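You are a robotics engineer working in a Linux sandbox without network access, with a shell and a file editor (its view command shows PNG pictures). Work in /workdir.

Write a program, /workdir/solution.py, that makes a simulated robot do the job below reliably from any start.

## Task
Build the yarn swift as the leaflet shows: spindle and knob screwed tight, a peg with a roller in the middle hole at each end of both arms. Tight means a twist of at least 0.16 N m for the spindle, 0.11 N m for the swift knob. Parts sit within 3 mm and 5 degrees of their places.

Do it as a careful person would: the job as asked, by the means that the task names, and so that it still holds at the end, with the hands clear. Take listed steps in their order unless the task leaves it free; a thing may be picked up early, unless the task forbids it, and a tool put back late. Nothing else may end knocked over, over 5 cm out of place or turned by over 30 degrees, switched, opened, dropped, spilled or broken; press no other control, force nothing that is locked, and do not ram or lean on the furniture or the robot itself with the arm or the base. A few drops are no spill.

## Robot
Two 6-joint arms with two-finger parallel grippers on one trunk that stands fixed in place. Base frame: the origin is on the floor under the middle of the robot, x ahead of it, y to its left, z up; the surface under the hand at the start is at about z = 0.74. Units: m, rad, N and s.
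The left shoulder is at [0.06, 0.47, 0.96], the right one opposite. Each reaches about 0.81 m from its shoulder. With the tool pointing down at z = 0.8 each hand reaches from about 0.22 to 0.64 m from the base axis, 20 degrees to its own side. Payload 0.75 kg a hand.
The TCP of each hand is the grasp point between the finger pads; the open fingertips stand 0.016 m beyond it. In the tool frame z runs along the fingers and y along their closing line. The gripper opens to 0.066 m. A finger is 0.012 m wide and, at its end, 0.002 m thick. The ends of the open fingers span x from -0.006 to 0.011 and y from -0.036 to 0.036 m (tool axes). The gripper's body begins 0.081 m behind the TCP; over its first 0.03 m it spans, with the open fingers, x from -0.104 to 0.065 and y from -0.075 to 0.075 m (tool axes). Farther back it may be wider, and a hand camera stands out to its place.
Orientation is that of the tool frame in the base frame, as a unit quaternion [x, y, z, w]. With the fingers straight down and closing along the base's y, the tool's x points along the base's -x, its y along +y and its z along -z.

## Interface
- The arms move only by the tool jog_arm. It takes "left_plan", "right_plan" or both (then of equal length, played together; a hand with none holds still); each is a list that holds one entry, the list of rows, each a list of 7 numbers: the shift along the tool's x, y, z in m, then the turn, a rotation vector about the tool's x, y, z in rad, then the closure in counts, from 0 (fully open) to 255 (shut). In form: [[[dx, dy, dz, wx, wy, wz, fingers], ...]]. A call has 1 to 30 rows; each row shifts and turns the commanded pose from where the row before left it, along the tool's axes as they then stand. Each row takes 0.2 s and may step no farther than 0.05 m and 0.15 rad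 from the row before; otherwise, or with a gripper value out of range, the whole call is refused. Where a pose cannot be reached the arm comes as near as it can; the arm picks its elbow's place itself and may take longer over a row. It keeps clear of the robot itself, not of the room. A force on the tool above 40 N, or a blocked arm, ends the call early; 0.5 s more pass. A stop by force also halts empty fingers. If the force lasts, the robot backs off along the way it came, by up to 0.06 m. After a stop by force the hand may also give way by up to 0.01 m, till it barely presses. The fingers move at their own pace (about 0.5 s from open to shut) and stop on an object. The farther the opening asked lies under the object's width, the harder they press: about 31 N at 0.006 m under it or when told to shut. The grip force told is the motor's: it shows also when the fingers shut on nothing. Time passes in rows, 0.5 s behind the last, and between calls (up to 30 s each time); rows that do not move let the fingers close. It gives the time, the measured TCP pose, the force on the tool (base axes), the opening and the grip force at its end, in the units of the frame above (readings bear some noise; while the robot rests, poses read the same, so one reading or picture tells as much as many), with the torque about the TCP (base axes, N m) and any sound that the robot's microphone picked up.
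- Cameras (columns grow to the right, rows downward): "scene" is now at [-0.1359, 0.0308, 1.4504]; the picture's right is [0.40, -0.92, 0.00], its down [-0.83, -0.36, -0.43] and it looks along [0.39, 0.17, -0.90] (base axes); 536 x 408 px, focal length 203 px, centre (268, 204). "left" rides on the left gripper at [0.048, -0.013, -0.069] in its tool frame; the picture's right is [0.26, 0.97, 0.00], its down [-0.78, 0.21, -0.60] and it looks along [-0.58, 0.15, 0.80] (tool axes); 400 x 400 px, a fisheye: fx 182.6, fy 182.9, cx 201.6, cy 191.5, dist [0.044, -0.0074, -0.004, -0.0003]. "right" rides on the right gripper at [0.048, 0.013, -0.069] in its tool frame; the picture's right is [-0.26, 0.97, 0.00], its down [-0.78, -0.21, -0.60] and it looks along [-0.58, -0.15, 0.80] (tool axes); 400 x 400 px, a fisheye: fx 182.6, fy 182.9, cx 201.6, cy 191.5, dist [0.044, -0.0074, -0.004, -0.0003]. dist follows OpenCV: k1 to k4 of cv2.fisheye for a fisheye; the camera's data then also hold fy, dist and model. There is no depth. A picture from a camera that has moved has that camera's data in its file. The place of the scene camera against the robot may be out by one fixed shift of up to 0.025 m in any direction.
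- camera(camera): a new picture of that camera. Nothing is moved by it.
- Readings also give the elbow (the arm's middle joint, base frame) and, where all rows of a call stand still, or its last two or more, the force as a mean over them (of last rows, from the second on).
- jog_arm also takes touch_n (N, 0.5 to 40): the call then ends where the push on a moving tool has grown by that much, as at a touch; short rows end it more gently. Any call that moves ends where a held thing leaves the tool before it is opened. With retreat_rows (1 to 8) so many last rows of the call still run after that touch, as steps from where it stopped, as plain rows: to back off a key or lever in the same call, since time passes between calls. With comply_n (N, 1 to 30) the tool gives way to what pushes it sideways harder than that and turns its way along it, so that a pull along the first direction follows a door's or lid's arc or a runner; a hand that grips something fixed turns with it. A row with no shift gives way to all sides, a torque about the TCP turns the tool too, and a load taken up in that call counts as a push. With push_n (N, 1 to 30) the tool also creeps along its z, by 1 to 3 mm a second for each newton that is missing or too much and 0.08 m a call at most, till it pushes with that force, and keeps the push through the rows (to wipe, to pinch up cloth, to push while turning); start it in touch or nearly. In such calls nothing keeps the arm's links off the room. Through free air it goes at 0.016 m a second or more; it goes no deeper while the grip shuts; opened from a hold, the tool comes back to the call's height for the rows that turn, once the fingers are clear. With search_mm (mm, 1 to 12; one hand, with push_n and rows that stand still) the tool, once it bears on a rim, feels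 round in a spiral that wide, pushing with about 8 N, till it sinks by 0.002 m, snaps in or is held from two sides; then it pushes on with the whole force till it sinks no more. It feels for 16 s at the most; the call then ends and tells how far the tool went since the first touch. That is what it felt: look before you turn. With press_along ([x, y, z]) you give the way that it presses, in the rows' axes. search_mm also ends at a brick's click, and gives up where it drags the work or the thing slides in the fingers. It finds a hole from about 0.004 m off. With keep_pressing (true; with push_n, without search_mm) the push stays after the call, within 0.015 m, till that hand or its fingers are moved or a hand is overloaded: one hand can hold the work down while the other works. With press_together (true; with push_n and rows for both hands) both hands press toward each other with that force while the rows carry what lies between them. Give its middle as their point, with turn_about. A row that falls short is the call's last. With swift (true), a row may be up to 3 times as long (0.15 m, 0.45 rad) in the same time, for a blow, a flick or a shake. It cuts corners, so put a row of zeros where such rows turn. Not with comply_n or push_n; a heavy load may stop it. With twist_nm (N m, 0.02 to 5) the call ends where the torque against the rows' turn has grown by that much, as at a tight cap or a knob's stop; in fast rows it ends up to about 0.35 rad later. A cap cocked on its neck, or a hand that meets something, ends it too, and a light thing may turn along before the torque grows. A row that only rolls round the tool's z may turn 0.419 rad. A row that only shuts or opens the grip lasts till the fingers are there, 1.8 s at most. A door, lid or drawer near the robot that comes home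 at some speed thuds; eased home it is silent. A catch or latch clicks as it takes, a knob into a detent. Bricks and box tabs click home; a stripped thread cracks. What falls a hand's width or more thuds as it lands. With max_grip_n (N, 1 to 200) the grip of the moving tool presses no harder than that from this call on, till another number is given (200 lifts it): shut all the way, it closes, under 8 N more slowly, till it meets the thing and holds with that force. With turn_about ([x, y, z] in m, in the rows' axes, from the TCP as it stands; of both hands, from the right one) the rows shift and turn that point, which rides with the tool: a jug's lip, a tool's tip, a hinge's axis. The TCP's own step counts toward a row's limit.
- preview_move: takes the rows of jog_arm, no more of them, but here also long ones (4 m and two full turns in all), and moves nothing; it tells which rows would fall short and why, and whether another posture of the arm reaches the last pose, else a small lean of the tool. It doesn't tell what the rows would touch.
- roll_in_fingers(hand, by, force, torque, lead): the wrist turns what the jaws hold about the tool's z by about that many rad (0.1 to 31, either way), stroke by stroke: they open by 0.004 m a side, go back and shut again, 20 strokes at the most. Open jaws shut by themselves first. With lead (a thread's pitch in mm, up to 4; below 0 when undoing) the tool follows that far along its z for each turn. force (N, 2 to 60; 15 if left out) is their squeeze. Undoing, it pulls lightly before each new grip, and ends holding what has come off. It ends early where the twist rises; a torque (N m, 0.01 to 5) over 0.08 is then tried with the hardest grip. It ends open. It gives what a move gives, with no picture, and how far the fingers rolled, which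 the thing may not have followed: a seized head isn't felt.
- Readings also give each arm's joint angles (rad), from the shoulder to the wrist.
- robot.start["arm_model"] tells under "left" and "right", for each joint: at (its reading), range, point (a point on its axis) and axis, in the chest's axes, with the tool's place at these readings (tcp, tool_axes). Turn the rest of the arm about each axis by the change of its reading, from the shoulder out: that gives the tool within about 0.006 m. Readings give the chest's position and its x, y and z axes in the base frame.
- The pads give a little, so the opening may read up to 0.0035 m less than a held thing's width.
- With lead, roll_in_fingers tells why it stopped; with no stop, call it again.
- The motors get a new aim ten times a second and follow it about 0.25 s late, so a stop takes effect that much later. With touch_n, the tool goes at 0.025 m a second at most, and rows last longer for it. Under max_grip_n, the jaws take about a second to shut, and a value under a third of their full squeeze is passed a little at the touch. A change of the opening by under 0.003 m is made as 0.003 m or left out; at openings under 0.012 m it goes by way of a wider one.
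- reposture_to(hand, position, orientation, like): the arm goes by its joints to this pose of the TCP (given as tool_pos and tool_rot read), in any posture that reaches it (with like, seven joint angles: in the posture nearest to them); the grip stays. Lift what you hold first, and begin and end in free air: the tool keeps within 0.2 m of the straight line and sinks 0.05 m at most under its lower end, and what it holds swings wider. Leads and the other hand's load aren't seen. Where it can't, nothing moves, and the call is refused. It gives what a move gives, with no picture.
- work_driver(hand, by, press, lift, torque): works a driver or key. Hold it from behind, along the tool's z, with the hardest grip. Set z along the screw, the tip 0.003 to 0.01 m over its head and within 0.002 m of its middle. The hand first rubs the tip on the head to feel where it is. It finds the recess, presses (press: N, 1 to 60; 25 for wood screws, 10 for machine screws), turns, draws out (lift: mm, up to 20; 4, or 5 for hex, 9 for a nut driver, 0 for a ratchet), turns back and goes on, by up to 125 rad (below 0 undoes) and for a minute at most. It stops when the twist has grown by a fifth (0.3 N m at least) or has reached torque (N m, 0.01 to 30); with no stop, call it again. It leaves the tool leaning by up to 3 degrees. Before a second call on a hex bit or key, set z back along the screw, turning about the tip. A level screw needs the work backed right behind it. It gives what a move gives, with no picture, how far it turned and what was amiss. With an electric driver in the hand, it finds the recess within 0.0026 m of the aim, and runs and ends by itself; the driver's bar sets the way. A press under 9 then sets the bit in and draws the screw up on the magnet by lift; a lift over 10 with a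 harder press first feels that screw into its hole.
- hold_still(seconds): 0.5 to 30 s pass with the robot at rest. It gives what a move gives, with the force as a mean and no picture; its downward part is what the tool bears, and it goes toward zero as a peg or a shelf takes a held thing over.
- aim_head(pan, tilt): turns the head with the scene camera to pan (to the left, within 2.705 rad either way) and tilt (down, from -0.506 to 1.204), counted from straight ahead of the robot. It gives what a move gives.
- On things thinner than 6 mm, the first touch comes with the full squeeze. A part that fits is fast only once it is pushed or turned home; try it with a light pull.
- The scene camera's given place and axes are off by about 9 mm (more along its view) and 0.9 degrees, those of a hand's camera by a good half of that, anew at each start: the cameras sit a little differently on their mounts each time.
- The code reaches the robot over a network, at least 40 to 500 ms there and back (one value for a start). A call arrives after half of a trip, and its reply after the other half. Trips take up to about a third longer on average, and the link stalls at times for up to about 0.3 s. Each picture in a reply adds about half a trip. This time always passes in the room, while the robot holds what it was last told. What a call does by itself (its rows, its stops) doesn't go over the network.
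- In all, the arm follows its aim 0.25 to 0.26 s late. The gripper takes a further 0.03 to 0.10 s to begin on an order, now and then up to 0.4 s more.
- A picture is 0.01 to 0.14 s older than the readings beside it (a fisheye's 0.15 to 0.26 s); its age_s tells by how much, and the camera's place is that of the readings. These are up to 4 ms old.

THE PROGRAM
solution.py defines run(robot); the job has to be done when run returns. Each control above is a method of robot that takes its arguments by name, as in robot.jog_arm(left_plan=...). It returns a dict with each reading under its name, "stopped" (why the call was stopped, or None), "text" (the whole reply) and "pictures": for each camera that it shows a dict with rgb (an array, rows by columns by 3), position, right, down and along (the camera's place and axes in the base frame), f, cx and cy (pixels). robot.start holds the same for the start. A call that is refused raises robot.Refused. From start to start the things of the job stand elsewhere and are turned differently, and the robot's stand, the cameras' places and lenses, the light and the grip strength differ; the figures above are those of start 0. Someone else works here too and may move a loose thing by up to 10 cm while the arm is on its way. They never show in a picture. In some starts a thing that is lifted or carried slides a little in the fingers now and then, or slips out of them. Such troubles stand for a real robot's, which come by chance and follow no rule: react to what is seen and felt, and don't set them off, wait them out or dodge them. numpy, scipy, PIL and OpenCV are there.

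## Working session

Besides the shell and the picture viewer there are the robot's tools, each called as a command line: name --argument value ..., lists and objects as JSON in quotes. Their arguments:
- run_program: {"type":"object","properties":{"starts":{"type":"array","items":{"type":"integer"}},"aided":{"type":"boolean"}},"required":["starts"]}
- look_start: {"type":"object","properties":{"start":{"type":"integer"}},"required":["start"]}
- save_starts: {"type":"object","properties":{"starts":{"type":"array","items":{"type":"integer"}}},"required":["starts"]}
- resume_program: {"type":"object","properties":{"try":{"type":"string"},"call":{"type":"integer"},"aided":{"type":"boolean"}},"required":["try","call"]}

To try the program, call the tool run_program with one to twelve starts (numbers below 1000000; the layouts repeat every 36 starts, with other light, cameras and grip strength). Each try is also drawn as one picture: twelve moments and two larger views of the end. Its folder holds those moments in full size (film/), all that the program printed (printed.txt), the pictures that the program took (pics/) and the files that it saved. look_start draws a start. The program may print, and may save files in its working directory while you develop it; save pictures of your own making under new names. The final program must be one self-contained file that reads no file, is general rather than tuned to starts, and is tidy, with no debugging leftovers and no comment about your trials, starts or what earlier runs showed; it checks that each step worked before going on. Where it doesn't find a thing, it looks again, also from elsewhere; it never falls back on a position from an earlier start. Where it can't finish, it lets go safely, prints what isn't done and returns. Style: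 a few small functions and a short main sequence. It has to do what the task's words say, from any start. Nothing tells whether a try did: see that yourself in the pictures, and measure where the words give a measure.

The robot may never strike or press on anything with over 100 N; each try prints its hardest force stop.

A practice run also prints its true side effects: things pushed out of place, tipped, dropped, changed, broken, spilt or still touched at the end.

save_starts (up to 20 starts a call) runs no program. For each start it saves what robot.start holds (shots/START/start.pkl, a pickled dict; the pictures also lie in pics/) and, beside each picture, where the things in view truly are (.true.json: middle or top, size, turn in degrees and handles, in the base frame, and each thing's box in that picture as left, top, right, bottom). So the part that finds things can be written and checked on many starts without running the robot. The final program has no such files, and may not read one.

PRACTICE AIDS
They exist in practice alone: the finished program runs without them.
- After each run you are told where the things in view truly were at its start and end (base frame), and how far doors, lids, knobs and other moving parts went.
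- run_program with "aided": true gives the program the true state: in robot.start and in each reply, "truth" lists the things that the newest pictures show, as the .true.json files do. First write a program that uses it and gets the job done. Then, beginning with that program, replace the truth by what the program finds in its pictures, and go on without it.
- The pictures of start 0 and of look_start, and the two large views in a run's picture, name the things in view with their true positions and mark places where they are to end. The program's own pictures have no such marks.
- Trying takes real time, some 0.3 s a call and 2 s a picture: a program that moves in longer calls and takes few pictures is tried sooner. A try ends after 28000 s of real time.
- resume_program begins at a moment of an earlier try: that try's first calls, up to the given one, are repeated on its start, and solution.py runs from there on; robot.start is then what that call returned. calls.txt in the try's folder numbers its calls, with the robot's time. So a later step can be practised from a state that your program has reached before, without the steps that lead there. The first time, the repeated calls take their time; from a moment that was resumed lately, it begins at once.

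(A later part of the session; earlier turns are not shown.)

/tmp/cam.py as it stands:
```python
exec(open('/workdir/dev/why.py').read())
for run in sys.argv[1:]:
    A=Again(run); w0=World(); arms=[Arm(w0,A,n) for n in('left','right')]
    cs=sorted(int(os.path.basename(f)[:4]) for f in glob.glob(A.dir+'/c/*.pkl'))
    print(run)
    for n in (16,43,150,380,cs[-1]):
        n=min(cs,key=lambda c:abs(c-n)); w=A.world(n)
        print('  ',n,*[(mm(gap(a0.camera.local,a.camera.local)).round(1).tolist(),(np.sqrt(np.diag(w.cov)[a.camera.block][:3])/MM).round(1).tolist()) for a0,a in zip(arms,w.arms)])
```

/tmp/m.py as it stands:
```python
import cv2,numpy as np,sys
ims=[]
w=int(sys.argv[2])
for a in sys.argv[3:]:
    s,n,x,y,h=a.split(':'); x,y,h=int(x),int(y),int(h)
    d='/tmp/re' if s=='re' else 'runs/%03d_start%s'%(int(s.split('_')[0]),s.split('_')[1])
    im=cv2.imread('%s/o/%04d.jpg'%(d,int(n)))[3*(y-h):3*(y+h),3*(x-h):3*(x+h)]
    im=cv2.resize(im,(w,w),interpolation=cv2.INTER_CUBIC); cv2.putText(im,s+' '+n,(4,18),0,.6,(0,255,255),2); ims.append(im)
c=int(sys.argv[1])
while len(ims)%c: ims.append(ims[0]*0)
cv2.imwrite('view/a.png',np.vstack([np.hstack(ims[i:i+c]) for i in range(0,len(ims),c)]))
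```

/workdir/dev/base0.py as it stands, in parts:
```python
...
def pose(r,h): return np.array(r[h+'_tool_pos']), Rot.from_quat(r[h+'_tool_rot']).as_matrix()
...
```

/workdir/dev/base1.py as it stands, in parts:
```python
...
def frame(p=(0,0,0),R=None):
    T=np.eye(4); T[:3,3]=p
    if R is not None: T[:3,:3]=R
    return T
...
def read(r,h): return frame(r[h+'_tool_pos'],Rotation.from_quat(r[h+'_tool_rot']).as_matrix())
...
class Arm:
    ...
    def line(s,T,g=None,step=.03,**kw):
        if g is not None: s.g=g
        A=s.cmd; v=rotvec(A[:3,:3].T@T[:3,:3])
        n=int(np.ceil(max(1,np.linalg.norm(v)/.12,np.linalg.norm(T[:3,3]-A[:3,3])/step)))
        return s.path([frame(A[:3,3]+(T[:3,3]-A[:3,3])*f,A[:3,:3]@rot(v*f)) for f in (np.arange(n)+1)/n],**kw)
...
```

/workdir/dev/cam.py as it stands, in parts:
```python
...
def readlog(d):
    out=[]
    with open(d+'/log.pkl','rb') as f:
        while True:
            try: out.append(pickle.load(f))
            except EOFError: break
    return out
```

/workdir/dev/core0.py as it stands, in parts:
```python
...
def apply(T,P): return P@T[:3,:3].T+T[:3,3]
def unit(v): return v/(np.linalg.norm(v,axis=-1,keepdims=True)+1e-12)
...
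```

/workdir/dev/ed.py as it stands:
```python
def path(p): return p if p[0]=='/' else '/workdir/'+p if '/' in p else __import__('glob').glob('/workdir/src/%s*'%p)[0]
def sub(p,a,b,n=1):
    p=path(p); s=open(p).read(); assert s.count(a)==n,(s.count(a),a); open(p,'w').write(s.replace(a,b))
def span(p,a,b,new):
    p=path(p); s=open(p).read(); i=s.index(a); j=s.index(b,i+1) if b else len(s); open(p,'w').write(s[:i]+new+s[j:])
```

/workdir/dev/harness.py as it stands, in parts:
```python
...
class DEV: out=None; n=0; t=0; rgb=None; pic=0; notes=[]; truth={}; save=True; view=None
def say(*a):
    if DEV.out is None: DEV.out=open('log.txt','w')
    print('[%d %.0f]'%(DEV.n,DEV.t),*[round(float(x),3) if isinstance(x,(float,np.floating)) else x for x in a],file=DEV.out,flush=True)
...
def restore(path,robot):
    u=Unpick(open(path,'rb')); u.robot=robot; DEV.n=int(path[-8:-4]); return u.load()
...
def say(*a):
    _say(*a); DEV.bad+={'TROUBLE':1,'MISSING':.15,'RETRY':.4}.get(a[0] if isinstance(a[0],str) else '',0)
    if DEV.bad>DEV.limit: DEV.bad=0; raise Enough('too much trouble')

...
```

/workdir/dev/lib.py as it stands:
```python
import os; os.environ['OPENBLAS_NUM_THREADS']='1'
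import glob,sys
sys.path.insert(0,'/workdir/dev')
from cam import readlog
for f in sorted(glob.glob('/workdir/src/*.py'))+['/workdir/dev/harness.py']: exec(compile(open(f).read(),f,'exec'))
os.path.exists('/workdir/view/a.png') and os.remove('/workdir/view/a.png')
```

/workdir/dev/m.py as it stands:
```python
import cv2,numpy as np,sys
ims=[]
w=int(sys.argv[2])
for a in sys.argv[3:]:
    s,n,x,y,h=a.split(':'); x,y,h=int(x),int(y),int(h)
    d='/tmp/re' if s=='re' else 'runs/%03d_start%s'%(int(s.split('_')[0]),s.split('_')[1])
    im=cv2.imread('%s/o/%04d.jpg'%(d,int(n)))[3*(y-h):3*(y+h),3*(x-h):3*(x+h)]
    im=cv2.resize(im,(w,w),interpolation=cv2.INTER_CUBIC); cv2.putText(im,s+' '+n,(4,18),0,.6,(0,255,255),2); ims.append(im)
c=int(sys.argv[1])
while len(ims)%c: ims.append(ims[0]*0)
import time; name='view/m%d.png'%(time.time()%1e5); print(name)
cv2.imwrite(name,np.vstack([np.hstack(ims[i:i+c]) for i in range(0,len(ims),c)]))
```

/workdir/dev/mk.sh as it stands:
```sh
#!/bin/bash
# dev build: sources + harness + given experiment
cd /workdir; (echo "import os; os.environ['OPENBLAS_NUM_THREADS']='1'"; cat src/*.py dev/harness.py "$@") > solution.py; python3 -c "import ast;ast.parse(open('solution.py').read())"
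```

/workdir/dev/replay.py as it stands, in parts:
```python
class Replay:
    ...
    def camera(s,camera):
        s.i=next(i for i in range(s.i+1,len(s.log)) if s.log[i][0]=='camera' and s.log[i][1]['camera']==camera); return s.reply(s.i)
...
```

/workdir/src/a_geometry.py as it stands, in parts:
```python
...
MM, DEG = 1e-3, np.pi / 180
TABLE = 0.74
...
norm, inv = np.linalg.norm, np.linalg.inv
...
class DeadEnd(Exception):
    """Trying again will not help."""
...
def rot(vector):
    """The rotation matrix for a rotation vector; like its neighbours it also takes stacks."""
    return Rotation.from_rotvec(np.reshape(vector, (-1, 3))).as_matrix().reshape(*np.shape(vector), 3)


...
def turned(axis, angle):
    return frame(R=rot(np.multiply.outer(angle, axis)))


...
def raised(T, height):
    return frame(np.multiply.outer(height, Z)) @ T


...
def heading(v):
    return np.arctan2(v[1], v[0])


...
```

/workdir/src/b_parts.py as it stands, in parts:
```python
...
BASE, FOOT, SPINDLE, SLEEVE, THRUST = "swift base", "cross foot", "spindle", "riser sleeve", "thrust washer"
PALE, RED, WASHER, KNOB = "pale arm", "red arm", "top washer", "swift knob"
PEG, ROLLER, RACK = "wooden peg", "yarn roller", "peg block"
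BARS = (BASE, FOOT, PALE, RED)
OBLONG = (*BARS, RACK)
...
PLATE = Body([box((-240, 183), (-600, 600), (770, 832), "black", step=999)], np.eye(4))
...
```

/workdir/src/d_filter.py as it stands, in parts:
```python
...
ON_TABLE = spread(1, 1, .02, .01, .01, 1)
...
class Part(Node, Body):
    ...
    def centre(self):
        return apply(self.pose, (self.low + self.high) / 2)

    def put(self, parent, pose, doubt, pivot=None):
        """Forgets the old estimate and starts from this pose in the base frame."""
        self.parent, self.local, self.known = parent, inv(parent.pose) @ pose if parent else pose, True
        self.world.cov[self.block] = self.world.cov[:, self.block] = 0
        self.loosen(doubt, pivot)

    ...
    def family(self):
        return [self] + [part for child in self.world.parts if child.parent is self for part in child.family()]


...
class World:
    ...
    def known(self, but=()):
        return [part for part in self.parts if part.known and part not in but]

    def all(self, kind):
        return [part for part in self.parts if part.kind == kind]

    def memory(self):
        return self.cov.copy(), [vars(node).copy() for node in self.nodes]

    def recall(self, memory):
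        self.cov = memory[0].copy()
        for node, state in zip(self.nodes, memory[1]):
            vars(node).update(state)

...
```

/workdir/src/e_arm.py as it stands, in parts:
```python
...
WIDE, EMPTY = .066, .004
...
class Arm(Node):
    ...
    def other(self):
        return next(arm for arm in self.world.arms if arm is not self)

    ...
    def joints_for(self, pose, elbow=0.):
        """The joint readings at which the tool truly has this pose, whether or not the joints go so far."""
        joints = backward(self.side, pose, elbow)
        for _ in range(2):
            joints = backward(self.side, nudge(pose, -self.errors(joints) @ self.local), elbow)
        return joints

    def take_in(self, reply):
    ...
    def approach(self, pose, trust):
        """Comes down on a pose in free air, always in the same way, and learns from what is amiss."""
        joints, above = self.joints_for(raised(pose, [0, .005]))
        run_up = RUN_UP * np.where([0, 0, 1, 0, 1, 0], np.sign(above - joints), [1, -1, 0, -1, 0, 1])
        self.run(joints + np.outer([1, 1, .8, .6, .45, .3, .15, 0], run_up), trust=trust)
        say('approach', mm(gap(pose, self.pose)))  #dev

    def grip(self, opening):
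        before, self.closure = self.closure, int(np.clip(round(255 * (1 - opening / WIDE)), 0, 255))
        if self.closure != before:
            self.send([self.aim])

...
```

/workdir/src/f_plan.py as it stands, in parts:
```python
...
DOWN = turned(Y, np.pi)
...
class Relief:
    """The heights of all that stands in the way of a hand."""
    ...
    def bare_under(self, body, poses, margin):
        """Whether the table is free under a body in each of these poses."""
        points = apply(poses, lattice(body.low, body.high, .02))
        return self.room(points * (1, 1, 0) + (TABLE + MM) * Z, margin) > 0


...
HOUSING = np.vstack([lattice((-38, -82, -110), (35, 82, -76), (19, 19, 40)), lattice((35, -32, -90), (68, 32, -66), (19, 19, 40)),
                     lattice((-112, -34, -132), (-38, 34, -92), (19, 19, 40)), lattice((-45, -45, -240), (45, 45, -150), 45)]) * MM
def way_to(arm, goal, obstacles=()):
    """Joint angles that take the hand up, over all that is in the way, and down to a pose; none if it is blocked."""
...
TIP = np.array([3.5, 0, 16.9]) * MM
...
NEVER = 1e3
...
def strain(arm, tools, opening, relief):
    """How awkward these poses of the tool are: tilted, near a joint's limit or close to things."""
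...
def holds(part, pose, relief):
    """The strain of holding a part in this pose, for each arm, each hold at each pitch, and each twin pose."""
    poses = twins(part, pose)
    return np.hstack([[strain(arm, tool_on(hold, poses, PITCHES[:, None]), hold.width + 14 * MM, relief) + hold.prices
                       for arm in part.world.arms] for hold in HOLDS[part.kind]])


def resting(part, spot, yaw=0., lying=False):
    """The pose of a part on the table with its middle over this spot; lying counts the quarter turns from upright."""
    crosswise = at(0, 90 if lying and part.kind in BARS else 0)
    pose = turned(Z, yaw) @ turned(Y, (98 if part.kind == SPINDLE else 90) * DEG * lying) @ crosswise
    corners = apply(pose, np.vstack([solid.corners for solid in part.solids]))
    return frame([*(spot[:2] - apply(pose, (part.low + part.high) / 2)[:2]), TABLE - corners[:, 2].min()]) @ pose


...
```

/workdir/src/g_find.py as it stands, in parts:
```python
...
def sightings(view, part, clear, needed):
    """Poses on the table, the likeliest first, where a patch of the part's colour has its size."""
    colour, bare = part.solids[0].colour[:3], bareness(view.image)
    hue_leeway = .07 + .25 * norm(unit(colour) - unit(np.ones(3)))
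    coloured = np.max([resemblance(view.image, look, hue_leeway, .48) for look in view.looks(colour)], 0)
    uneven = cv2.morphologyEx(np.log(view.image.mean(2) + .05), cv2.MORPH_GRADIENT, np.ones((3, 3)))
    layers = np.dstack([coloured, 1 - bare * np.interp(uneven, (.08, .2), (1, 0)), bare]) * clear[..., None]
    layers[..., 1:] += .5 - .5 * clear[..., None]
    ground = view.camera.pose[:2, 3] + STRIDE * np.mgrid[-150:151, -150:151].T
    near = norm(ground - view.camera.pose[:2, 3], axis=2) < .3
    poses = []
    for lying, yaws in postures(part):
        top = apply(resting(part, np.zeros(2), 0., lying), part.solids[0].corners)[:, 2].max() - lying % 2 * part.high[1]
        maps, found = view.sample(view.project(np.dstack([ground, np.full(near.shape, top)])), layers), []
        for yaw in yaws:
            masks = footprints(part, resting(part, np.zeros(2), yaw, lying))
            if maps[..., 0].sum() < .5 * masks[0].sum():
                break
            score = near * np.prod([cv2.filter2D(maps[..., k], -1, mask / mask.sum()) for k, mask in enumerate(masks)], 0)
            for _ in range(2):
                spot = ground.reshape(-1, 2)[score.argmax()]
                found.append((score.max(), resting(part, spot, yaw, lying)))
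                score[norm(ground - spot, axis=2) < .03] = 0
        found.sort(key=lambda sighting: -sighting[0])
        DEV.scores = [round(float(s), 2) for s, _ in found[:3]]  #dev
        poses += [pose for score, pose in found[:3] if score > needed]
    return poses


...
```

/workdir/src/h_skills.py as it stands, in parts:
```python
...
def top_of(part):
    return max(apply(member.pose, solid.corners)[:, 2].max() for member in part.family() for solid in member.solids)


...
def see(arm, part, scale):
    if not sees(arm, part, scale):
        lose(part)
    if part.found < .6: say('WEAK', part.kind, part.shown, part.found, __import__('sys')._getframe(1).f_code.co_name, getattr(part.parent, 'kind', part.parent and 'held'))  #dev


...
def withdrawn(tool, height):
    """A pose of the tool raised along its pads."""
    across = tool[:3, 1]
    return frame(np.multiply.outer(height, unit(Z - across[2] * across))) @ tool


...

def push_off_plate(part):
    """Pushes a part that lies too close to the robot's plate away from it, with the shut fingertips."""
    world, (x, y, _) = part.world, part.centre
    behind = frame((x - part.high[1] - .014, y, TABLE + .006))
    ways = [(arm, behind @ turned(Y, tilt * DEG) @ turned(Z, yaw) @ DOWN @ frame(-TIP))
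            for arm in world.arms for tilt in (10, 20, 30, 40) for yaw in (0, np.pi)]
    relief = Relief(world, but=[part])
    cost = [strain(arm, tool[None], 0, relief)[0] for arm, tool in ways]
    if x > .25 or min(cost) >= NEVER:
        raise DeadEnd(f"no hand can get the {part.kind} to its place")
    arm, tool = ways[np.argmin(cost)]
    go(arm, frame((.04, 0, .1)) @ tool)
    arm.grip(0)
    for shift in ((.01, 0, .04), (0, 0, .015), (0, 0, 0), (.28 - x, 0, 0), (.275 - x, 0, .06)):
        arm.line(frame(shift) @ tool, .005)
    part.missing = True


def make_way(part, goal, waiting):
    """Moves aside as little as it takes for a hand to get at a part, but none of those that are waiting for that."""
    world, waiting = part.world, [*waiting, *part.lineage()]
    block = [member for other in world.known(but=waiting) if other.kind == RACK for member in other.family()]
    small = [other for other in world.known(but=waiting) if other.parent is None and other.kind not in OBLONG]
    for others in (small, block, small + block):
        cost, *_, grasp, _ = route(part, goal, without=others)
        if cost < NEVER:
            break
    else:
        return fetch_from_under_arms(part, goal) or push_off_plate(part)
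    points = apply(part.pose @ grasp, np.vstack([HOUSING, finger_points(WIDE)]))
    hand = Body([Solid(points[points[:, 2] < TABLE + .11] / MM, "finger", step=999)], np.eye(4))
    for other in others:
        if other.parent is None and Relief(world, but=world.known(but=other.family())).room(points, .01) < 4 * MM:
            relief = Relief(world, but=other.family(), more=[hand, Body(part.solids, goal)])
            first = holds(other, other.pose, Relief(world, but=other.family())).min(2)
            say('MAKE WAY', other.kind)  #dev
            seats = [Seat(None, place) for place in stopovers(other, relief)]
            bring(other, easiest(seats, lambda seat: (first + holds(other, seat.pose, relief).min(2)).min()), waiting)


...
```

```bash
cd /workdir; for s in 3040 2065 2070 2083; do echo "== $s"; grep -E "TRIAL|DROPPED|RECOVERED|TROUBLE|FAILED|GRIP|NOT SEEN|ROLLED|FINISHED" runs/059_start$s/log.txt | sed 's/  */ /g' | cut -c1-150; grep -c MISSING runs/059_start$s/log.txt; done
```

```text
== 3040
[45 108] TRIAL 0 red arm
[56 128] GRIP red arm 27.4
[63 138] DROPPED red arm 7 10 [518. 543. 867.] ([0.521, 0.656, 0.75], -12.0, 0)
[82 164] GRIP red arm 27.4
[97 182] RECOVERED red arm ([0.515, 0.717, 0.75], -12.0, 0)
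[97 182] TRIAL 1 pale arm
[107 196] GRIP pale arm 27.6
[114 205] DROPPED pale arm 6 10 [482. 464. 867.] ([0.511, 0.589, 0.75], -12.0, 0)
[133 232] GRIP pale arm 27.6
[147 248] RECOVERED pale arm ([0.531, 0.605, 0.75], -13.0, 0)
[147 248] TRIAL 2 cross foot
[157 265] GRIP cross foot 27.2
[164 275] DROPPED cross foot 7 10 [570. 418. 872.] ([0.577, 0.323, 0.75], -91.0, 0)
[183 304] GRIP cross foot 27.2
[197 320] RECOVERED cross foot ([0.566, 0.256, 0.75], -90.0, 0)
[197 320] TRIAL 3 red arm
[208 340] GRIP red arm 27.4
[210 342] ROLLED 3.009
[217 354] DROPPED rolled red arm 0.045 [462. 443. 865.] ([0.462, 0.55, 0.754], 0.0, 90)
[233 383] GRIP red arm 19.4
[258 429] GRIP red arm 27.4
[261 434] TROUBLE stopped in row 6 (left hand): the held thing left the tool; the commanded pose is now the measured one
[301 528] GRIP red arm 27.4
[315 545] RECOVERED red arm ([0.515, 0.72, 0.75], 168.0, 0)
[315 545] TRIAL 4 pale arm
[326 559] GRIP pale arm 27.6
[328 562] ROLLED 3.025
[335 572] DROPPED rolled pale arm 0.06 [372. 540. 881.] ([0.425, 0.499, 0.75], 43.0, 0)
[353 604] GRIP pale arm 27.6
[367 622] RECOVERED pale arm ([0.53, 0.606, 0.75], -13.0, 0)
[367 622] TRIAL 5 swift base
[377 638] GRIP swift base 27.2
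[379 640] ROLLED 3.633
[380 647] TRIAL FAILED swift base stopped in row 21 (left hand): the held thing left the tool; the commanded pose is now the measured one
[386 654] TRIAL 6 cross foot
[397 670] GRIP cross foot 27.2
[398 672] TRIAL FAILED cross foot stopped in row 7 (left hand): the held thing left the tool; the commanded pose is now the measured one
[407 685] FINISHED real 641
17
== 2065
[45 115] TRIAL 0 red arm
[56 137] GRIP red arm 27.4
[63 147] DROPPED red arm 5 10 [409. 491. 869.] ([0.41, 0.52, 0.754], 5.0, 90)
[82 183] GRIP red arm 19.4
[105 220] GRIP red arm 27.4
[120 242] RECOVERED red arm ([0.395, 0.615, 0.75], 5.0, 0)
[120 242] TRIAL 1 pale arm
[130 258] GRIP pale arm 27.4
[137 269] DROPPED pale arm 9 10 [467. 251. 870.] ([0.479, 0.368, 0.765], -169.0, 17)
[204 477] GRIP pale arm 27.4
[219 498] RECOVERED pale arm ([0.468, 0.478, 0.75], -170.0, 0)
[219 498] TRIAL 2 cross foot
[229 514] GRIP cross foot 27.0
[236 525] DROPPED cross foot 8 10 [537. 595. 867.] ([0.538, 0.49, 0.77], 178.0, 0)
[260 594] TRIAL FAILED cross foot no hand can get the cross foot to its place
[262 618] TRIAL 3 red arm
[273 637] GRIP red arm 27.4
[275 640] ROLLED 3.029
[282 653] DROPPED rolled red arm 0.045 [295. 497. 863.] ([0.226, 0.508, 0.75], 91.0, 0)
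[298 716] TROUBLE stopped in row 4 (left hand): the force on the tool passed its limit at 52 N (the readings are from after the stop); the commanded p
[306 749] TROUBLE stopped in row 4 (left hand): the force on the tool passed its limit at 48 N (the readings are from after the stop); the commanded p
[330 817] GRIP red arm 27.4
[348 848] RECOVERED red arm ([0.398, 0.614, 0.75], 6.0, 0)
[348 848] TRIAL 4 pale arm
[360 878] GRIP pale arm 28.8
[362 881] ROLLED 3.077
[369 895] DROPPED rolled pale arm 0.06 [445. 370. 880.] ([0.428, 0.444, 0.75], 179.0, 0)
[375 910] TRIAL FAILED pale arm no hand can get the pale arm to its place
[377 932] TRIAL 5 swift base
[387 952] GRIP swift base 27.4
[389 954] ROLLED 3.644
[396 966] DROPPED rolled swift base 0.036 [369. 326. 852.] ([0.33, 0.289, 0.75], 134.0, 0)
[412 995] GRIP swift base 27.4
[426 1015] RECOVERED swift base ([0.446, 0.211, 0.75], 85.0, 0)
[426 1015] TRIAL 6 cross foot
[429 1021] NOT SEEN cross foot 0 [0.0, 0.0, 0.0]
[429 1021] TRIAL FAILED cross foot the cross foot is not where it was thought to be
[435 1029] FINISHED real 991
39
== 2070
[45 110] TRIAL 0 red arm
[56 130] GRIP red arm 27.3
[63 139] DROPPED red arm 7 10 [459. 473. 870.] ([0.46, 0.591, 0.754], -3.0, 90)
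[82 173] GRIP red arm 19.3
[106 210] GRIP red arm 27.3
[120 228] RECOVERED red arm ([0.485, 0.641, 0.75], 176.0, 0)
[120 228] TRIAL 1 pale arm
[130 242] GRIP pale arm 27.3
[137 251] DROPPED pale arm 9 24 [ 553. 505. 1036.] ([0.592, 0.518, 0.754], 180.0, 90)
[155 281] GRIP pale arm 19.5
[179 316] GRIP pale arm 27.4
[193 334] RECOVERED pale arm ([0.591, 0.547, 0.75], 177.0, 0)
[193 334] TRIAL 2 cross foot
[203 350] GRIP cross foot 27.2
[210 358] DROPPED cross foot 4 10 [449. 462. 869.] ([0.379, 0.414, 0.75], 75.0, 0)
[229 385] GRIP cross foot 27.2
[244 402] RECOVERED cross foot ([0.431, 0.389, 0.75], 58.0, 0)
[244 402] TRIAL 3 red arm
[255 419] GRIP red arm 27.3
[257 421] ROLLED 3.653
[264 433] DROPPED rolled red arm 0.036 [367. 680. 849.] ([0.424, 0.625, 0.754], -140.0, 90)
[304 531] GRIP red arm 19.3
[328 563] GRIP red arm 27.3
[343 582] RECOVERED red arm ([0.483, 0.645, 0.75], 177.0, 0)
[343 582] TRIAL 4 pale arm
[354 596] GRIP pale arm 27.3
[356 599] ROLLED 3.651
[363 612] DROPPED rolled pale arm 0.045 [349. 397. 866.] ([0.27, 0.409, 0.75], -88.0, 0)
[379 639] GRIP pale arm 27.3
[395 673] RECOVERED pale arm ([0.593, 0.548, 0.75], 177.0, 0)
[395 673] TRIAL 5 swift base
[398 683] NOT SEEN swift base 666.35 [0.0, 0.0, 0.0]
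[398 683] TRIAL FAILED swift base the swift base is not where it was thought to be
[401 687] TRIAL 6 cross foot
[411 700] GRIP cross foot 27.2
[413 703] ROLLED 3.593
[420 714] DROPPED rolled cross foot 0.036 [406. 415. 852.] ([0.394, 0.498, 0.75], 3.0, 0)
[436 738] GRIP cross foot 27.2
[451 757] RECOVERED cross foot ([0.431, 0.391, 0.75], 58.0, 0)
[454 761] FINISHED real 728
17
== 2083
[45 96] TRIAL 0 red arm
[56 114] GRIP red arm 27.6
[63 123] DROPPED red arm 6 10 [424. 689. 871.] ([0.397, 0.802, 0.75], 147.0, 0)
[82 150] GRIP red arm 27.6
[96 164] RECOVERED red arm ([0.397, 0.833, 0.75], 144.0, 0)
[96 164] TRIAL 1 pale arm
[106 178] GRIP pale arm 27.6
[113 190] DROPPED pale arm 26 26 [370. 424. 872.] ([0.39, 0.419, 0.764], 13.0, 5)
[128 210] NOT SEEN pale arm 333.075 [0.0, 0.0, 0.0]
[128 210] TROUBLE the pale arm is not where it was thought to be
[143 231] GRIP pale arm 27.6
[157 249] RECOVERED pale arm ([0.362, 0.651, 0.75], 4.0, 0)
[157 249] TRIAL 2 cross foot
[167 261] GRIP cross foot 27.3
[174 271] DROPPED cross foot 8 10 [521. 746. 864.] ([0.519, 0.629, 0.75], -171.0, 0)
[206 353] TRIAL FAILED cross foot no hand can get the cross foot to its place
[208 373] TRIAL 3 red arm
[219 388] GRIP red arm 27.6
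[221 390] ROLLED 3.114
[228 403] DROPPED rolled red arm 0.045 [432. 493. 862.] ([0.42, 0.589, 0.754], 1.0, 90)
[234 416] TRIAL FAILED red arm no hand can get the red arm to its place
[236 441] TRIAL 4 pale arm
[247 456] GRIP pale arm 27.6
[249 458] ROLLED 3.118
[258 481] DROPPED rolled pale arm 0.06 [403. 459. 872.] ([0.393, 0.54, 0.75], 0.0, 0)
[275 510] GRIP pale arm 27.6
[277 512] TROUBLE the pale arm cannot be put in place as it is held
[279 515] TROUBLE the pale arm cannot be put in place as it is held
[281 518] TROUBLE the pale arm cannot be put in place as it is held
[304 545] GRIP pale arm 27.6
[306 548] TROUBLE the pale arm cannot be put in place as it is held
[306 548] TRIAL FAILED pale arm too much trouble
[322 567] FINISHED real 577
17
```

```bash
cd /workdir && H=40 W=230 dev/l 59 2065 283 332; echo; H=20 dev/l 59 2083 174 207 | grep -v MISSING;  H=20 dev/l 59 2065 236 262 | grep -v MISSING; ls runs/059_start2065/o | tr '\n' ' ' | cut -c500-1200;  ls runs/059_start2083/o | tr '\n' ' ' | cut -c400-800
```

```text
[284 655] MISSING ['pale arm', 'red arm']
[287 663] MISSING ['red arm']
[289 668] MISSING ['red arm']
[291 675] MISSING ['red arm']
[293 681] route red arm 1000.075 stop 0 left pitch 0.0 width 28.0
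[293 681] route red arm 1000.075 stop 0 left pitch 0.0 width 28.0
[293 681] route red arm 1000.075 stop 0 left pitch 0.0 width 28.0
[293 681] route red arm 1000.075 stop 0 left pitch 0.0 width 28.0
[298 716] CALL jog_arm {} stopped in row 4 (left hand): the force on the tool passed its limit at 52 N (the readings are from after the stop); the commanded pose is now the measured one stops so far: 1, the hardest at 52 N
[298 716] TROUBLE stopped in row 4 (left hand): the force on the tool passed its limit at 52 N (the readings are from after the stop); the commanded pose is now the measured one
[301 720] route red arm 1000.075 stop 0 left pitch 0.0 width 28.0
[301 720] route red arm 1000.075 stop 0 left pitch 0.0 width 28.0
[301 720] route red arm 1000.075 stop 0 left pitch 0.0 width 28.0
[301 720] route red arm 1000.075 stop 0 left pitch 0.0 width 28.0
[306 749] CALL jog_arm {} stopped in row 4 (left hand): the force on the tool passed its limit at 48 N (the readings are from after the stop); the commanded pose is now the measured one stops so far: 2, the hardest at 52 N
[306 749] TROUBLE stopped in row 4 (left hand): the force on the tool passed its limit at 48 N (the readings are from after the stop); the commanded pose is now the measured one
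[309 753] route red arm 1000.075 stop 0 left pitch 0.0 width 28.0
[309 753] route red arm 1000.075 stop 0 left pitch 0.0 width 28.0
[309 753] route red arm 1000.075 stop 0 left pitch 0.0 width 28.0
[309 753] route red arm 1000.075 stop 0 left pitch 0.0 width 28.0
[316 791] MISSING ['red arm']
[319 796] route red arm 1.22 stop 0 left pitch 0.0 width 28.0
[323 804] POSTURE 0.0 0.0 0.347 0.895
[323 804] POSTURE 0.0 176.0 0.322 0.895
[323 804] POSTURE 0.0 180.0 0.205 0.895
[323 804] POSTURE 0.0 -4.0 0.259 0.895
[327 813] at grasp [-0.2 0.1 9.7]
[328 814] at grasp [-1.9 -0.5 4. ]
[329 816] at grasp [0.3 -0.2 -0.5]
[330 817] GRIP red arm 27.4

[174 271] DROPPED cross foot 8 10 [521. 746. 864.] ([0.519, 0.629, 0.75], -171.0, 0)
[206 353] route cross foot 1000.001 stop 0 left pitch 0.0 width 28.0
[206 353] route cross foot 1000.001 stop 0 left pitch 0.0 width 28.0
[206 353] route cross foot 1000.001 stop 0 left pitch 0.0 width 28.0
[206 353] route cross foot 1000.001 stop 0 left pitch 0.0 width 28.0
[206 353] TRIAL FAILED cross foot no hand can get the cross foot to its place
[236 525] DROPPED cross foot 8 10 [537. 595. 867.] ([0.538, 0.49, 0.77], 178.0, 0)
[260 594] route cross foot 1000.001 stop 0 left pitch 0.0 width 28.0
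[260 594] route cross foot 1000.001 stop 0 left pitch 0.0 width 28.0
[260 594] route cross foot 1000.001 stop 0 left pitch 0.0 width 28.0
[260 594] route cross foot 1000.001 stop 0 left pitch 0.0 width 28.0
[260 594] TRIAL FAILED cross foot no hand can get the cross foot to its place
[262 618] TRIAL 3 red arm
[262 618] route red arm 0.004 stop 0 left pitch 0.0 width 28.0
.jpg 0192.jpg 0196.jpg 0197.jpg 0200.jpg 0206.jpg 0208.jpg 0210.jpg 0217.jpg 0222.jpg 0225.jpg 0231.jpg 0244.jpg 0246.jpg 0249.jpg 0251.jpg 0253.jpg 0255.jpg 0257.jpg 0260.jpg 0265.jpg 0266.jpg 0269.jpg 0275.jpg 0287.jpg 0289.jpg 0291.jpg 0293.jpg 0319.jpg 0322.jpg 0323.jpg 0326.jpg 0332.jpg 0335.jpg 0337.jpg 0343.jpg 0346.jpg 0352.jpg 0353.jpg 0356.jpg 0362.jpg 0375.jpg 0380.jpg 0383.jpg 0389.jpg 0401.jpg 0404.jpg 0405.jpg 0408.jpg 0414.jpg 0416.jpg 0418.jpg 0424.jpg 0429.jpg 
9.jpg 0182.jpg 0184.jpg 0187.jpg 0189.jpg 0191.jpg 0193.jpg 0195.jpg 0198.jpg 0200.jpg 0202.jpg 0204.jpg 0206.jpg 0211.jpg 0212.jpg 0215.jpg 0221.jpg 0234.jpg 0239.jpg 0240.jpg 0243.jpg 0249.jpg 0264.jpg 0267.jpg 0268.jpg 0271.jpg 0277.jpg 0285.jpg 0287.jpg 0293.jpg 0296.jpg 0297.jpg 0300.jpg 0306.jpg 0311.jpg 0313.jpg 0320.jpg 
```

```bash
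cd /workdir && cat > /tmp/t2.py <<'EOF'
exec(open('/workdir/dev/lib.py').read())
DEV.out=sys.stdout
L=list(readlog('/workdir/runs/059_start2065'))
for n in list(range(294,317)):
    name,kw,r=L[n]
    if 'left_tool_pos' in r:
        R=Rotation.from_quat(r['left_tool_rot']).as_matrix()
        print(n,name,np.array(r['left_tool_pos'])*1000,'z',R[:,2]*100,'x',R[:,0]*100,r['left_contact_force'],r['left_ft_torque'],r['left_grip_width'])
w=restore('/workdir/runs/059_start2065/c/0292.pkl',None)
w=restore('/workdir/runs/059_start2065/c/0318.pkl',None)
print(w.all(RED)[0].centre*1000)
w=restore('/workdir/runs/059_start2065/c/0321.pkl',None)
print(w.all(RED)[0].centre*1000)
a=w.arms[0]
for n in (298,306):
    a.take_in(L[n][2]); print(a.pose[:3,3]*1000,a.pose[:3,2]*100); P=apply(a.pose,HOUSING); m=P[:,0]<.19; print(P[m][P[m,2].argsort()[:4]]*1000, HOUSING[m][P[m,2].argsort()[:4]]*1000)
EOF
python3 /tmp/t2.py; python3 dev/m.py 2 600 59_2083:206:200:165:160 59_2065:260:200:165:160
```

```text
294 jog_arm [251.7 507.2 859.8] z [-50.6  -0.4 -86.3] x [-86.2  -2.4  50.6] [0.1, 0.1, 1.2] [0.02, -0.05, 0.05] 0.0659
295 jog_arm [250.7 506.8 859.1] z [-50.7  -0.4 -86.2] x [-86.1  -2.2  50.7] [0.6, -0.1, -0.1] [0.02, -0.01, 0.02] 0.0
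296 jog_arm [224.2 507.2 798.9] z [-50.4  -0.2 -86.4] x [-86.3  -2.2  50.4] [0.2, -0.7, 1.7] [-0.05, 0.06, -0.01] 0.0
297 jog_arm [215.  508.9 774.3] z [-50.2  -0.2 -86.5] x [-86.5  -2.4  50.2] [0.9, -0.2, 1.4] [-0.03, 0.03, -0.03] 0.0
298 jog_arm [213.2 508.1 770.8] z [-51.1  -0.3 -85.9] x [-85.9  -2.4  51.1] [0.0, -0.8, -1.3] [0.0, -0.01, 0.0] 0.0
299 jog_arm [213.2 508.4 770.9] z [-51.1  -0.2 -85.9] x [-85.9  -2.2  51.1] [-0.1, 0.0, -0.7] [-0.04, -0.08, 0.05] 0.0119
300 jog_arm [215.7 510.8 814.2] z [-50.9  -0.8 -86. ] x [-86.   -2.9  50.9] [-0.4, -0.7, -2.1] [0.04, -0.06, 0.0] 0.0119
301 reposture_to [215.  510.5 814. ] z [-51.1  -1.  -86. ] x [-85.9  -2.8  51.1] [-0.2, -0.1, 0.8] [0.01, 0.05, 0.01] 0.0119
302 jog_arm [253.7 508.8 861.7] z [-50.2  -0.4 -86.5] x [-86.5  -2.4  50.2] [0.9, 0.9, 0.9] [-0.04, 0.04, -0.09] 0.0119
303 jog_arm [253.4 508.7 860. ] z [-50.4  -0.6 -86.4] x [-86.3  -2.3  50.4] [1.3, 1.0, 1.1] [-0.01, 0.06, -0.03] 0.0
304 jog_arm [225.4 510.5 801.8] z [-50.4  -0.3 -86.4] x [-86.3  -2.6  50.4] [0.9, -0.2, 1.5] [0.01, 0.05, -0.01] 0.0
305 jog_arm [215.4 511.4 776.9] z [-50.4  -0.2 -86.4] x [-86.3  -3.1  50.4] [1.1, 0.7, 2.0] [-0.04, 0.03, -0.06] 0.0
306 jog_arm [210.1 511.1 770.2] z [-51.7  -0.2 -85.6] x [-85.6  -3.1  51.6] [-0.5, 0.3, -2.1] [0.01, -0.04, 0.04] 0.0
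307 jog_arm [209.8 511.1 770.4] z [-51.8  -0.2 -85.5] x [-85.5  -3.1  51.8] [-0.3, -0.1, -2.2] [0.03, -0.08, 0.01] 0.0119
308 jog_arm [212.9 511.1 813.7] z [-51.3  -0.4 -85.9] x [-85.8  -3.   51.3] [-0.6, -0.3, -1.7] [0.08, -0.07, -0.02] 0.0119
309 reposture_to [212.8 511.1 813.7] z [-51.5  -0.6 -85.7] x [-85.7  -2.9  51.5] [0.7, 0.6, 1.6] [-0.01, 0.06, 0.01] 0.0119
310 jog_arm [252.  509.7 862.8] z [-50.4  -0.9 -86.4] x [-86.3  -2.5  50.4] [0.5, 0.1, 1.2] [-0.05, 0.05, -0.03] 0.0119
311 jog_arm [251.7 510.3 861. ] z [-50.6  -0.7 -86.3] x [-86.2  -2.7  50.6] [-0.8, 1.0, 0.9] [-0.07, -0.08, -0.01] 0.0
312 jog_arm [225.1 510.4 802.3] z [-50.2  -0.  -86.5] x [-86.5  -2.5  50.2] [0.8, -0.4, 1.7] [-0.01, 0.04, -0.01] 0.0
313 jog_arm [215.2 511.3 776.9] z [-50.2  -0.1 -86.5] x [-86.4  -2.9  50.2] [0.4, -0.2, 1.7] [-0.02, 0.07, -0.05] 0.0
314 jog_arm [214.9 511.  766.7] z [-50.2  -0.1 -86.5] x [-86.5  -2.7  50.2] [0.7, 0.5, 28.5] [0.14, -0.24, -0.03] 0.0
315 jog_arm [252.7 510.3 767.2] z [-53.8  -0.5 -84.3] x [-84.3  -3.   53.7] [-12.7, 0.0, 21.1] [0.02, -0.19, -0.1] 0.0
316 jog_arm [257.8 509.2 820.2] z [-51.1  -0.4 -86. ] x [-85.9  -2.4  51.1] [1.9, 0.3, -2.1] [0.0, -0.04, -0.05] 0.0
[230.6 504.5 750. ]
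[265.5 511.8 750. ]
[210.3 505.3 769.9] [-51.4   0.6 -85.8]
[[186.3 537.6 861.5]
 [186.1 521.6 861.5]
 [185.9 505.6 861.5]
 [185.7 489.6 861.5]] [[ 68.  32. -66.]
 [ 68.  16. -66.]
 [ 68.   0. -66.]
 [ 68. -16. -66.]]
[207.1 508.3 769.3] [-52.    0.7 -85.4]
[[183.1 476.2 860.9]
 [183.2 492.2 861. ]
 [183.3 508.2 861. ]
 [183.5 524.2 861.1]] [[ 68. -32. -66.]
 [ 68. -16. -66.]
 [ 68.   0. -66.]
 [ 68.  16. -66.]]
view/m8612.png
```

View /workdir/view/m8612.png

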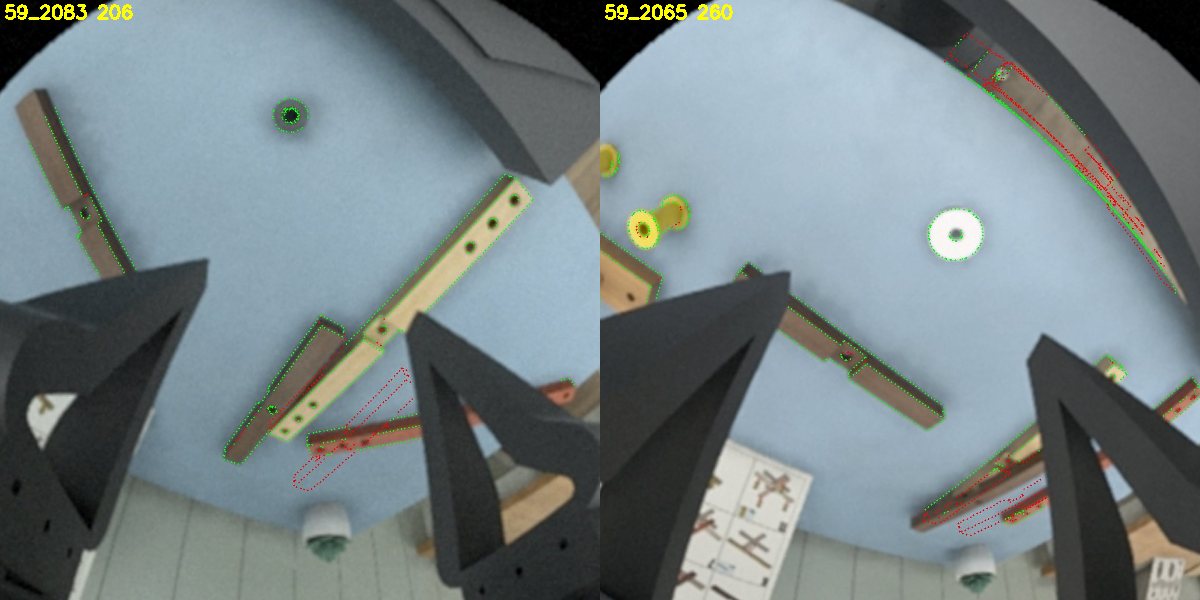

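```bash
cd /workdir && cat > /tmp/e3.py <<'EOF'
import sys; sys.path.insert(0,'/workdir/dev')
from ed import *
sub('g_','''    near = norm(ground - view.camera.pose[:2, 3], axis=2) < .3
''','''    near = (norm(ground - view.camera.pose[:2, 3], axis=2) < .3) & (ground[..., 0] > PLATE.high[0])
''')
span('h_','def push_off_plate(part):','def make_way','''def shove(part):
    """Slides a part that the fingers cannot get around into the open: by its top if that is flat, else from behind."""
    world, relief = part.world, Relief(part.world)
    others, ways = Relief(world, but=[part]), rot(np.outer(np.arange(16) * np.pi / 8, Z)) @ X
    poses = frame(np.multiply.outer((.015, .03, .05, .08), ways)) @ part.pose
    free = sum(others.bare_under(part, poses, margin).sum(0) for margin in (0, .006, .01, .02, .035))
    way = ways[np.argmax(free + ways @ unit((.42, .3, TABLE) - part.centre))]
    flat = part.kind in BARS or abs(part.pose[2, 2]) > .7 and part.kind != ROLLER
    on_top = np.r_[part.centre[:2], top_of(part)] + .009 * way * (part.kind not in BARS) + .03 * part.pose[:3, 0] * (part.kind in BARS)
    behind = [np.r_[part.centre[:2], TABLE + .006] - (part.high[1] + space) * way for space in (.014, .028, .042, .056)]
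    tools = np.array([frame(point) @ turned(Y, tilt * DEG) @ turned(Z, yaw * DEG) @ DOWN @ frame(-TIP)
                      for point in ([on_top] if flat else behind) for tilt in range(-40, 41, 10) for yaw in range(0, 360, 45)])
    cost = np.array([strain(arm, raised(tools, .004 * flat), 0, relief) + abs(tools[:, :3, 1] @ way) for arm in world.arms])
    say('SHOVE', part.kind, part.centre / MM, way, free.max(), flat, cost.min())  #dev
    if part.parent or not free.max() or cost.min() >= NEVER:
        raise DeadEnd(f"no hand can get the {part.kind} to its place")
    arm, tool = world.arms[cost.min(1).argmin()], frame(-part.centre) @ tools[cost.min(0).argmin()]
    go(arm, frame(part.centre) @ tool @ frame(-.08 * Z))
    arm.grip(WIDE)
    see(arm, part, 0)
    tool = frame(part.centre) @ tool
    arm.grip(0)
    arm.approach(tool @ frame(-.03 * Z), 1)
    arm.line(tool, .004)
    part.handled = part.missing = True
    arm.run(arm.joints_for(frame(np.outer(np.linspace(-.015, .06, 16).clip(0), way)) @ tool), 5 * flat)
    arm.line(withdrawn(arm.pose, .055), .01)


''')
sub('h_','''    small = [other for other in world.known(but=waiting) if other.parent is None and other.kind not in OBLONG]
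    for others in (small, block, small + block):
''','''    loose = [other for other in world.known(but=waiting + block) if other.parent is None and other.family() == [other]]
    small = [other for other in loose if other.kind not in BARS]
    arms = [other for other in loose if other.kind in (PALE, RED)]
    for others in (small, block, small + block, small + arms):
''')
sub('h_','or push_off_plate(part)','or shove(part)')
EOF
python3 /tmp/e3.py; grep -n "push_off_plate\|def shove" src/*.py
cat > /tmp/t3.py <<'EOF'
exec(open('/workdir/dev/lib.py').read())
DEV.out=sys.stdout
class Stop(Exception): pass
def go(arm,pose): print('GO',arm.name,pose[:3,3]*1000,pose[:3,2]*100,pose[:3,0]*100,len(way_to(arm,pose))); raise Stop
def last(run,n):
    f=max(f for f in glob.glob('/workdir/runs/%s/c/[0-9]*.pkl'%run) if int(f[-8:-4])<=n); return restore(f,None)
for run,n,kind in (('059_start2083',210,FOOT),('059_start2083',238,RED),('059_start2065',379,PALE)):
    w=last(run,n); p=w.all(kind)[0]
    if not p.known: print('unknown'); 
    w0=last(run,45); w.backdrop=w0.backdrop
    for q in w.parts: q.known=True
    try: shove(p)
    except (Stop,DeadEnd) as e: print(e)
w=last('059_start2065',45)
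for kind,x,yaw,lying in ((RED,.226,90,0),(RED,.205,90,0),(SPINDLE,.21,90,1),(SPINDLE,.225,90,1),(PEG,.2,90,1),(PEG,.215,90,1),(ROLLER,.205,0,0),(ROLLER,.21,90,1),(WASHER,.19,0,0),(KNOB,.19,0,0),(SLEEVE,.21,90,1)):
    m=w.memory(); p=w.all(kind)[0]; p.put(None,resting(p,np.array([x,.0]),yaw*DEG,lying),ON_TABLE)
    print('--',kind,x,lying,'graspable',holds(p,p.pose,Relief(w,but=[p])).min())
    try: shove(p)
    except (Stop,DeadEnd) as e: print(e)
    w.recall(m)
EOF
python3 /tmp/t3.py
```

```text
src/h_skills.py:413:def shove(part):
unknown
[45 0] SHOVE cross foot [519. 629. 750.] [ 0.4 -0.9  0. ] 17 True 0.419
GO left [491.8 621.8 856.9] [   0.   -0. -100.] [-70.7  70.7  -0. ] 9

unknown
[45 0] SHOVE red arm [420. 589. 754.] [-0. -1.  0.] 16 True 0.05
GO left [450.  593.  864.9] [   0.    0. -100.] [  -0. -100.   -0.] 14

unknown
[45 0] SHOVE pale arm [428. 444. 750.] [ 0.7 -0.7  0. ] 19 True 0.014
GO left [400.5 442.  856.9] [   0.   -0. -100.] [-70.7  70.7  -0. ] 12

-- red arm 0.226 0 graspable 1000.0
[45 0] SHOVE red arm [226.   0. 750.] [ 0.9 -0.4  0. ] 6 True 0.427
GO left [229.5  30.  856.9] [   0.    0. -100.] [-100.    0.   -0.] 22

-- red arm 0.205 0 graspable 1000.0
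[45 0] SHOVE red arm [205.   0. 750.] [ 0.9 -0.4  0. ] 4 True 0.478
GO left [225.3  30.  854.8] [-17.4   0.  -98.5] [-98.5   0.   17.4] 22

-- spindle 0.21 1 graspable 1.451620527900115
[45 0] SHOVE spindle [210.    0.  751.1] [0.9 0.4 0. ] 10 False 1000.23
no hand can get the spindle to its place
-- spindle 0.225 1 graspable 0.5518454689820592
[45 0] SHOVE spindle [225.    0.  751.1] [0.9 0.4 0. ] 14 False 1000.23
no hand can get the spindle to its place
-- wooden peg 0.2 1 graspable 1000.0
[45 0] SHOVE wooden peg [200.    0.  744.9] [0.9 0.4 0. ] 10 False 1000.23
no hand can get the wooden peg to its place
-- wooden peg 0.215 1 graspable 1.0418284446485637
[45 0] SHOVE wooden peg [215.    0.  744.9] [1. 0. 0.] 14 False 1.267
GO right [225.9   0.  838.3] [-34.2   0.  -94. ] [ 94.   -0.  -34.2] 14

-- yarn roller 0.205 0 graspable 0.36515898060328295
[45 0] SHOVE yarn roller [205.   0. 765.] [0.9 0.4 0. ] 8 False 1000.23
no hand can get the yarn roller to its place
-- yarn roller 0.21 1 graspable 5.624520475809384
[45 0] SHOVE yarn roller [210.   0. 756.] [0.9 0.4 0. ] 10 False 1000.23
no hand can get the yarn roller to its place
-- top washer 0.19 0 graspable 5.610996407378186
[45 0] SHOVE top washer [190.   0. 744.] [1. 0. 0.] 7 True 0.667
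GO right [228.9   0.  840.3] [-34.2   0.  -94. ] [ 94.   -0.  -34.2] 14

-- swift knob 0.19 0 graspable 1000.0
[45 0] SHOVE swift knob [190.   0. 750.] [0.9 0.4 0. ] 5 True 0.781
GO left [218.6   3.4 854.9] [-17.4   0.  -98.5] [-98.5   0.   17.4] 23

-- riser sleeve 0.21 1 graspable 5.54314059543015
[45 0] SHOVE riser sleeve [210.   0. 753.] [0.9 0.4 0. ] 11 False 1000.23
no hand can get the riser sleeve to its place
```

```bash
cd /workdir && cat > /tmp/e4.py <<'EOF'
import sys; sys.path.insert(0,'/workdir/dev')
from ed import *
span('h_','def shove(part):','def make_way','''def drag(part):
    """Slides a part that the fingers cannot get around into the open, with the shut fingertips on its top."""
    world, relief = part.world, Relief(part.world, but=[part])
    ways = rot(np.outer(np.arange(16) * np.pi / 8, Z)) @ X
    poses = frame(np.multiply.outer((.015, .03, .05, .08), ways)) @ part.pose
    free = sum(relief.bare_under(part, poses, margin).sum(0) for margin in (0, .006, .01, .02, .035))
    way = ways[np.argmax(free + ways @ unit((.42, .3, TABLE) - part.centre))]
    aside = .03 * part.pose[:3, 0] if part.kind in BARS else .009 * way if abs(part.pose[2, 2]) > .7 else -.6 * part.high[1] * way
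    top = frame(aside * (1, 1, 0) + (top_of(part) - part.centre[2]) * Z) @ turned(Z, heading(way))
    tools = np.vstack(top @ turned(Y, np.arange(-30, 41, 10)[:, None] * DEG) @ turned(Z, np.arange(8) * np.pi / 4) @ DOWN @ frame(-TIP))
    cost = np.array([strain(arm, frame(part.centre + .004 * Z) @ tools, 0, relief) for arm in world.arms])
    say('DRAG', part.kind, part.centre / MM, way, free.max(), cost.min())  #dev
    if part.parent or not free.max() or cost.min() >= NEVER:
        raise DeadEnd(f"no hand can get the {part.kind} to its place")
    arm, tool = world.arms[cost.min(1).argmin()], tools[cost.min(0).argmin()]
    go(arm, frame(part.centre) @ tool @ frame(-.08 * Z))
    arm.grip(WIDE)
    see(arm, part, 0)
    tool = frame(part.centre) @ tool
    arm.grip(0)
    arm.approach(tool @ frame(-.02 * Z), 1)
    arm.line(tool, .004)
    part.handled = part.missing = True
    arm.run(arm.joints_for(frame(np.outer(np.linspace(-.015, .05, 14).clip(0), way)) @ tool), 5)
    say('DRAGGED', arm.force, (apply(arm.pose, TIP) - apply(tool, TIP)) / MM)  #dev
    arm.line(withdrawn(arm.pose, .055), .01)


''')
sub('h_','or shove(part)','or drag(part)')
EOF
python3 /tmp/e4.py; sed -i 's/shove/drag/' /tmp/t3.py; python3 /tmp/t3.py | grep -v "^$\|unknown"
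cat > dev/xdrop.py <<'EOF'

_take=take; DEV.dropped=set(); DEV.armed=None
def take(arm,part,hold,grasp):
    _take(arm,part,hold,grasp); n=part.world.parts.index(part)
    DEV.armed=part if n not in DEV.dropped and DEV.rng.random()<CHANCE.get(part.kind,.35) else None
def _want(part):
    if DEV.armed is part: DEV.armed=None; DEV.dropped.add(part.world.parts.index(part)); return True
DEV.want=_want; DEV.limit=6
CHANCE={BASE:.25,FOOT:.25,PALE:.25,RED:.25,PEG:.25,ROLLER:.25}
EOF
bash dev/mk.sh dev/drop.py dev/xdrop.py; rm -rf runs/0[0-4]*
```

```text
[45 0] DRAG cross foot [519. 629. 750.] [ 0.4 -0.9  0. ] 17 0.0
GO left [492.6 625.6 856.9] [   0.    0. -100.] [-92.4 -38.3  -0. ] 14
[45 0] DRAG red arm [420. 589. 754.] [-0. -1.  0.] 16 0.002
GO left [453.5 589.5 864.9] [   0.   -0. -100.] [-100.    0.   -0.] 27
[45 0] DRAG pale arm [428. 444. 750.] [ 0.7 -0.7  0. ] 19 0.0
GO left [401.5 444.5 856.9] [   0.   -0. -100.] [-100.    0.   -0.] 12
-- red arm 0.226 0 graspable 1000.0
[45 0] DRAG red arm [226.   0. 750.] [ 0.9 -0.4  0. ] 6 0.01
GO right [224.7  33.2 856.9] [  -0.    0. -100.] [ 38.3 -92.4  -0. ] 11
-- red arm 0.205 0 graspable 1000.0
[45 0] DRAG red arm [205.   0. 750.] [ 0.9 -0.4  0. ] 4 0.257
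GO left [238.7  16.1 849.9] [-31.6  13.1 -94. ] [-86.8  36.   34.2] 23
-- spindle 0.21 1 graspable 1.451620527900115
[45 0] DRAG spindle [210.    0.  751.1] [0.9 0.4 0. ] 10 0.252
GO left [236.    8.1 860.2] [-31.6 -13.1 -94. ] [-88.4  39.9  24.2] 23
-- spindle 0.225 1 graspable 0.5518454689820592
[45 0] DRAG spindle [225.    0.  751.1] [0.9 0.4 0. ] 14 0.061
GO right [234.1   6.4 865. ] [-16.   -6.6 -98.5] [-37.3 -92.   12.3] 11
-- wooden peg 0.2 1 graspable 1000.0
[45 0] DRAG wooden peg [200.    0.  744.9] [0.9 0.4 0. ] 10 0.577
GO left [226.7   8.4 841.8] [-31.6 -13.1 -94. ] [ 34.3  90.8 -24.2] 23
-- wooden peg 0.215 1 graspable 1.0418284446485637
[45 0] DRAG wooden peg [215.    0.  744.9] [1. 0. 0.] 14 0.171
GO right [225.4   0.  845.9] [-17.4   0.  -98.5] [ 98.5  -0.  -17.4] 13
-- yarn roller 0.205 0 graspable 0.36515898060328295
[45 0] DRAG yarn roller [205.   0. 765.] [0.9 0.4 0. ] 8 0.01
GO right [212.    6.7 886.9] [  -0.    0. -100.] [ 38.3 -92.4  -0. ] 11
-- yarn roller 0.21 1 graspable 5.624520475809384
[45 0] DRAG yarn roller [210.   0. 756.] [0.9 0.4 0. ] 10 0.252
GO left [234.8   7.6 862.2] [-31.6 -13.1 -94. ] [-88.4  39.9  24.2] 23
-- top washer 0.19 0 graspable 5.610996407378186
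[45 0] DRAG top washer [190.   0. 744.] [1. 0. 0.] 7 0.64
GO right [247.5   3.5 831.9] [-50.    0.  -86.6] [  -0. -100.    0.] 11
-- swift knob 0.19 0 graspable 1000.0
[45 0] DRAG swift knob [190.   0. 750.] [0.9 0.4 0. ] 5 0.551
GO left [232.   14.7 850.3] [-31.6 -13.1 -94. ] [-88.4  39.9  24.2] 23
-- riser sleeve 0.21 1 graspable 5.54314059543015
[45 0] DRAG riser sleeve [210.   0. 753.] [0.9 0.4 0. ] 11 0.252
GO left [236.5   8.3 856.2] [-31.6 -13.1 -94. ] [-88.4  39.9  24.2] 23
```

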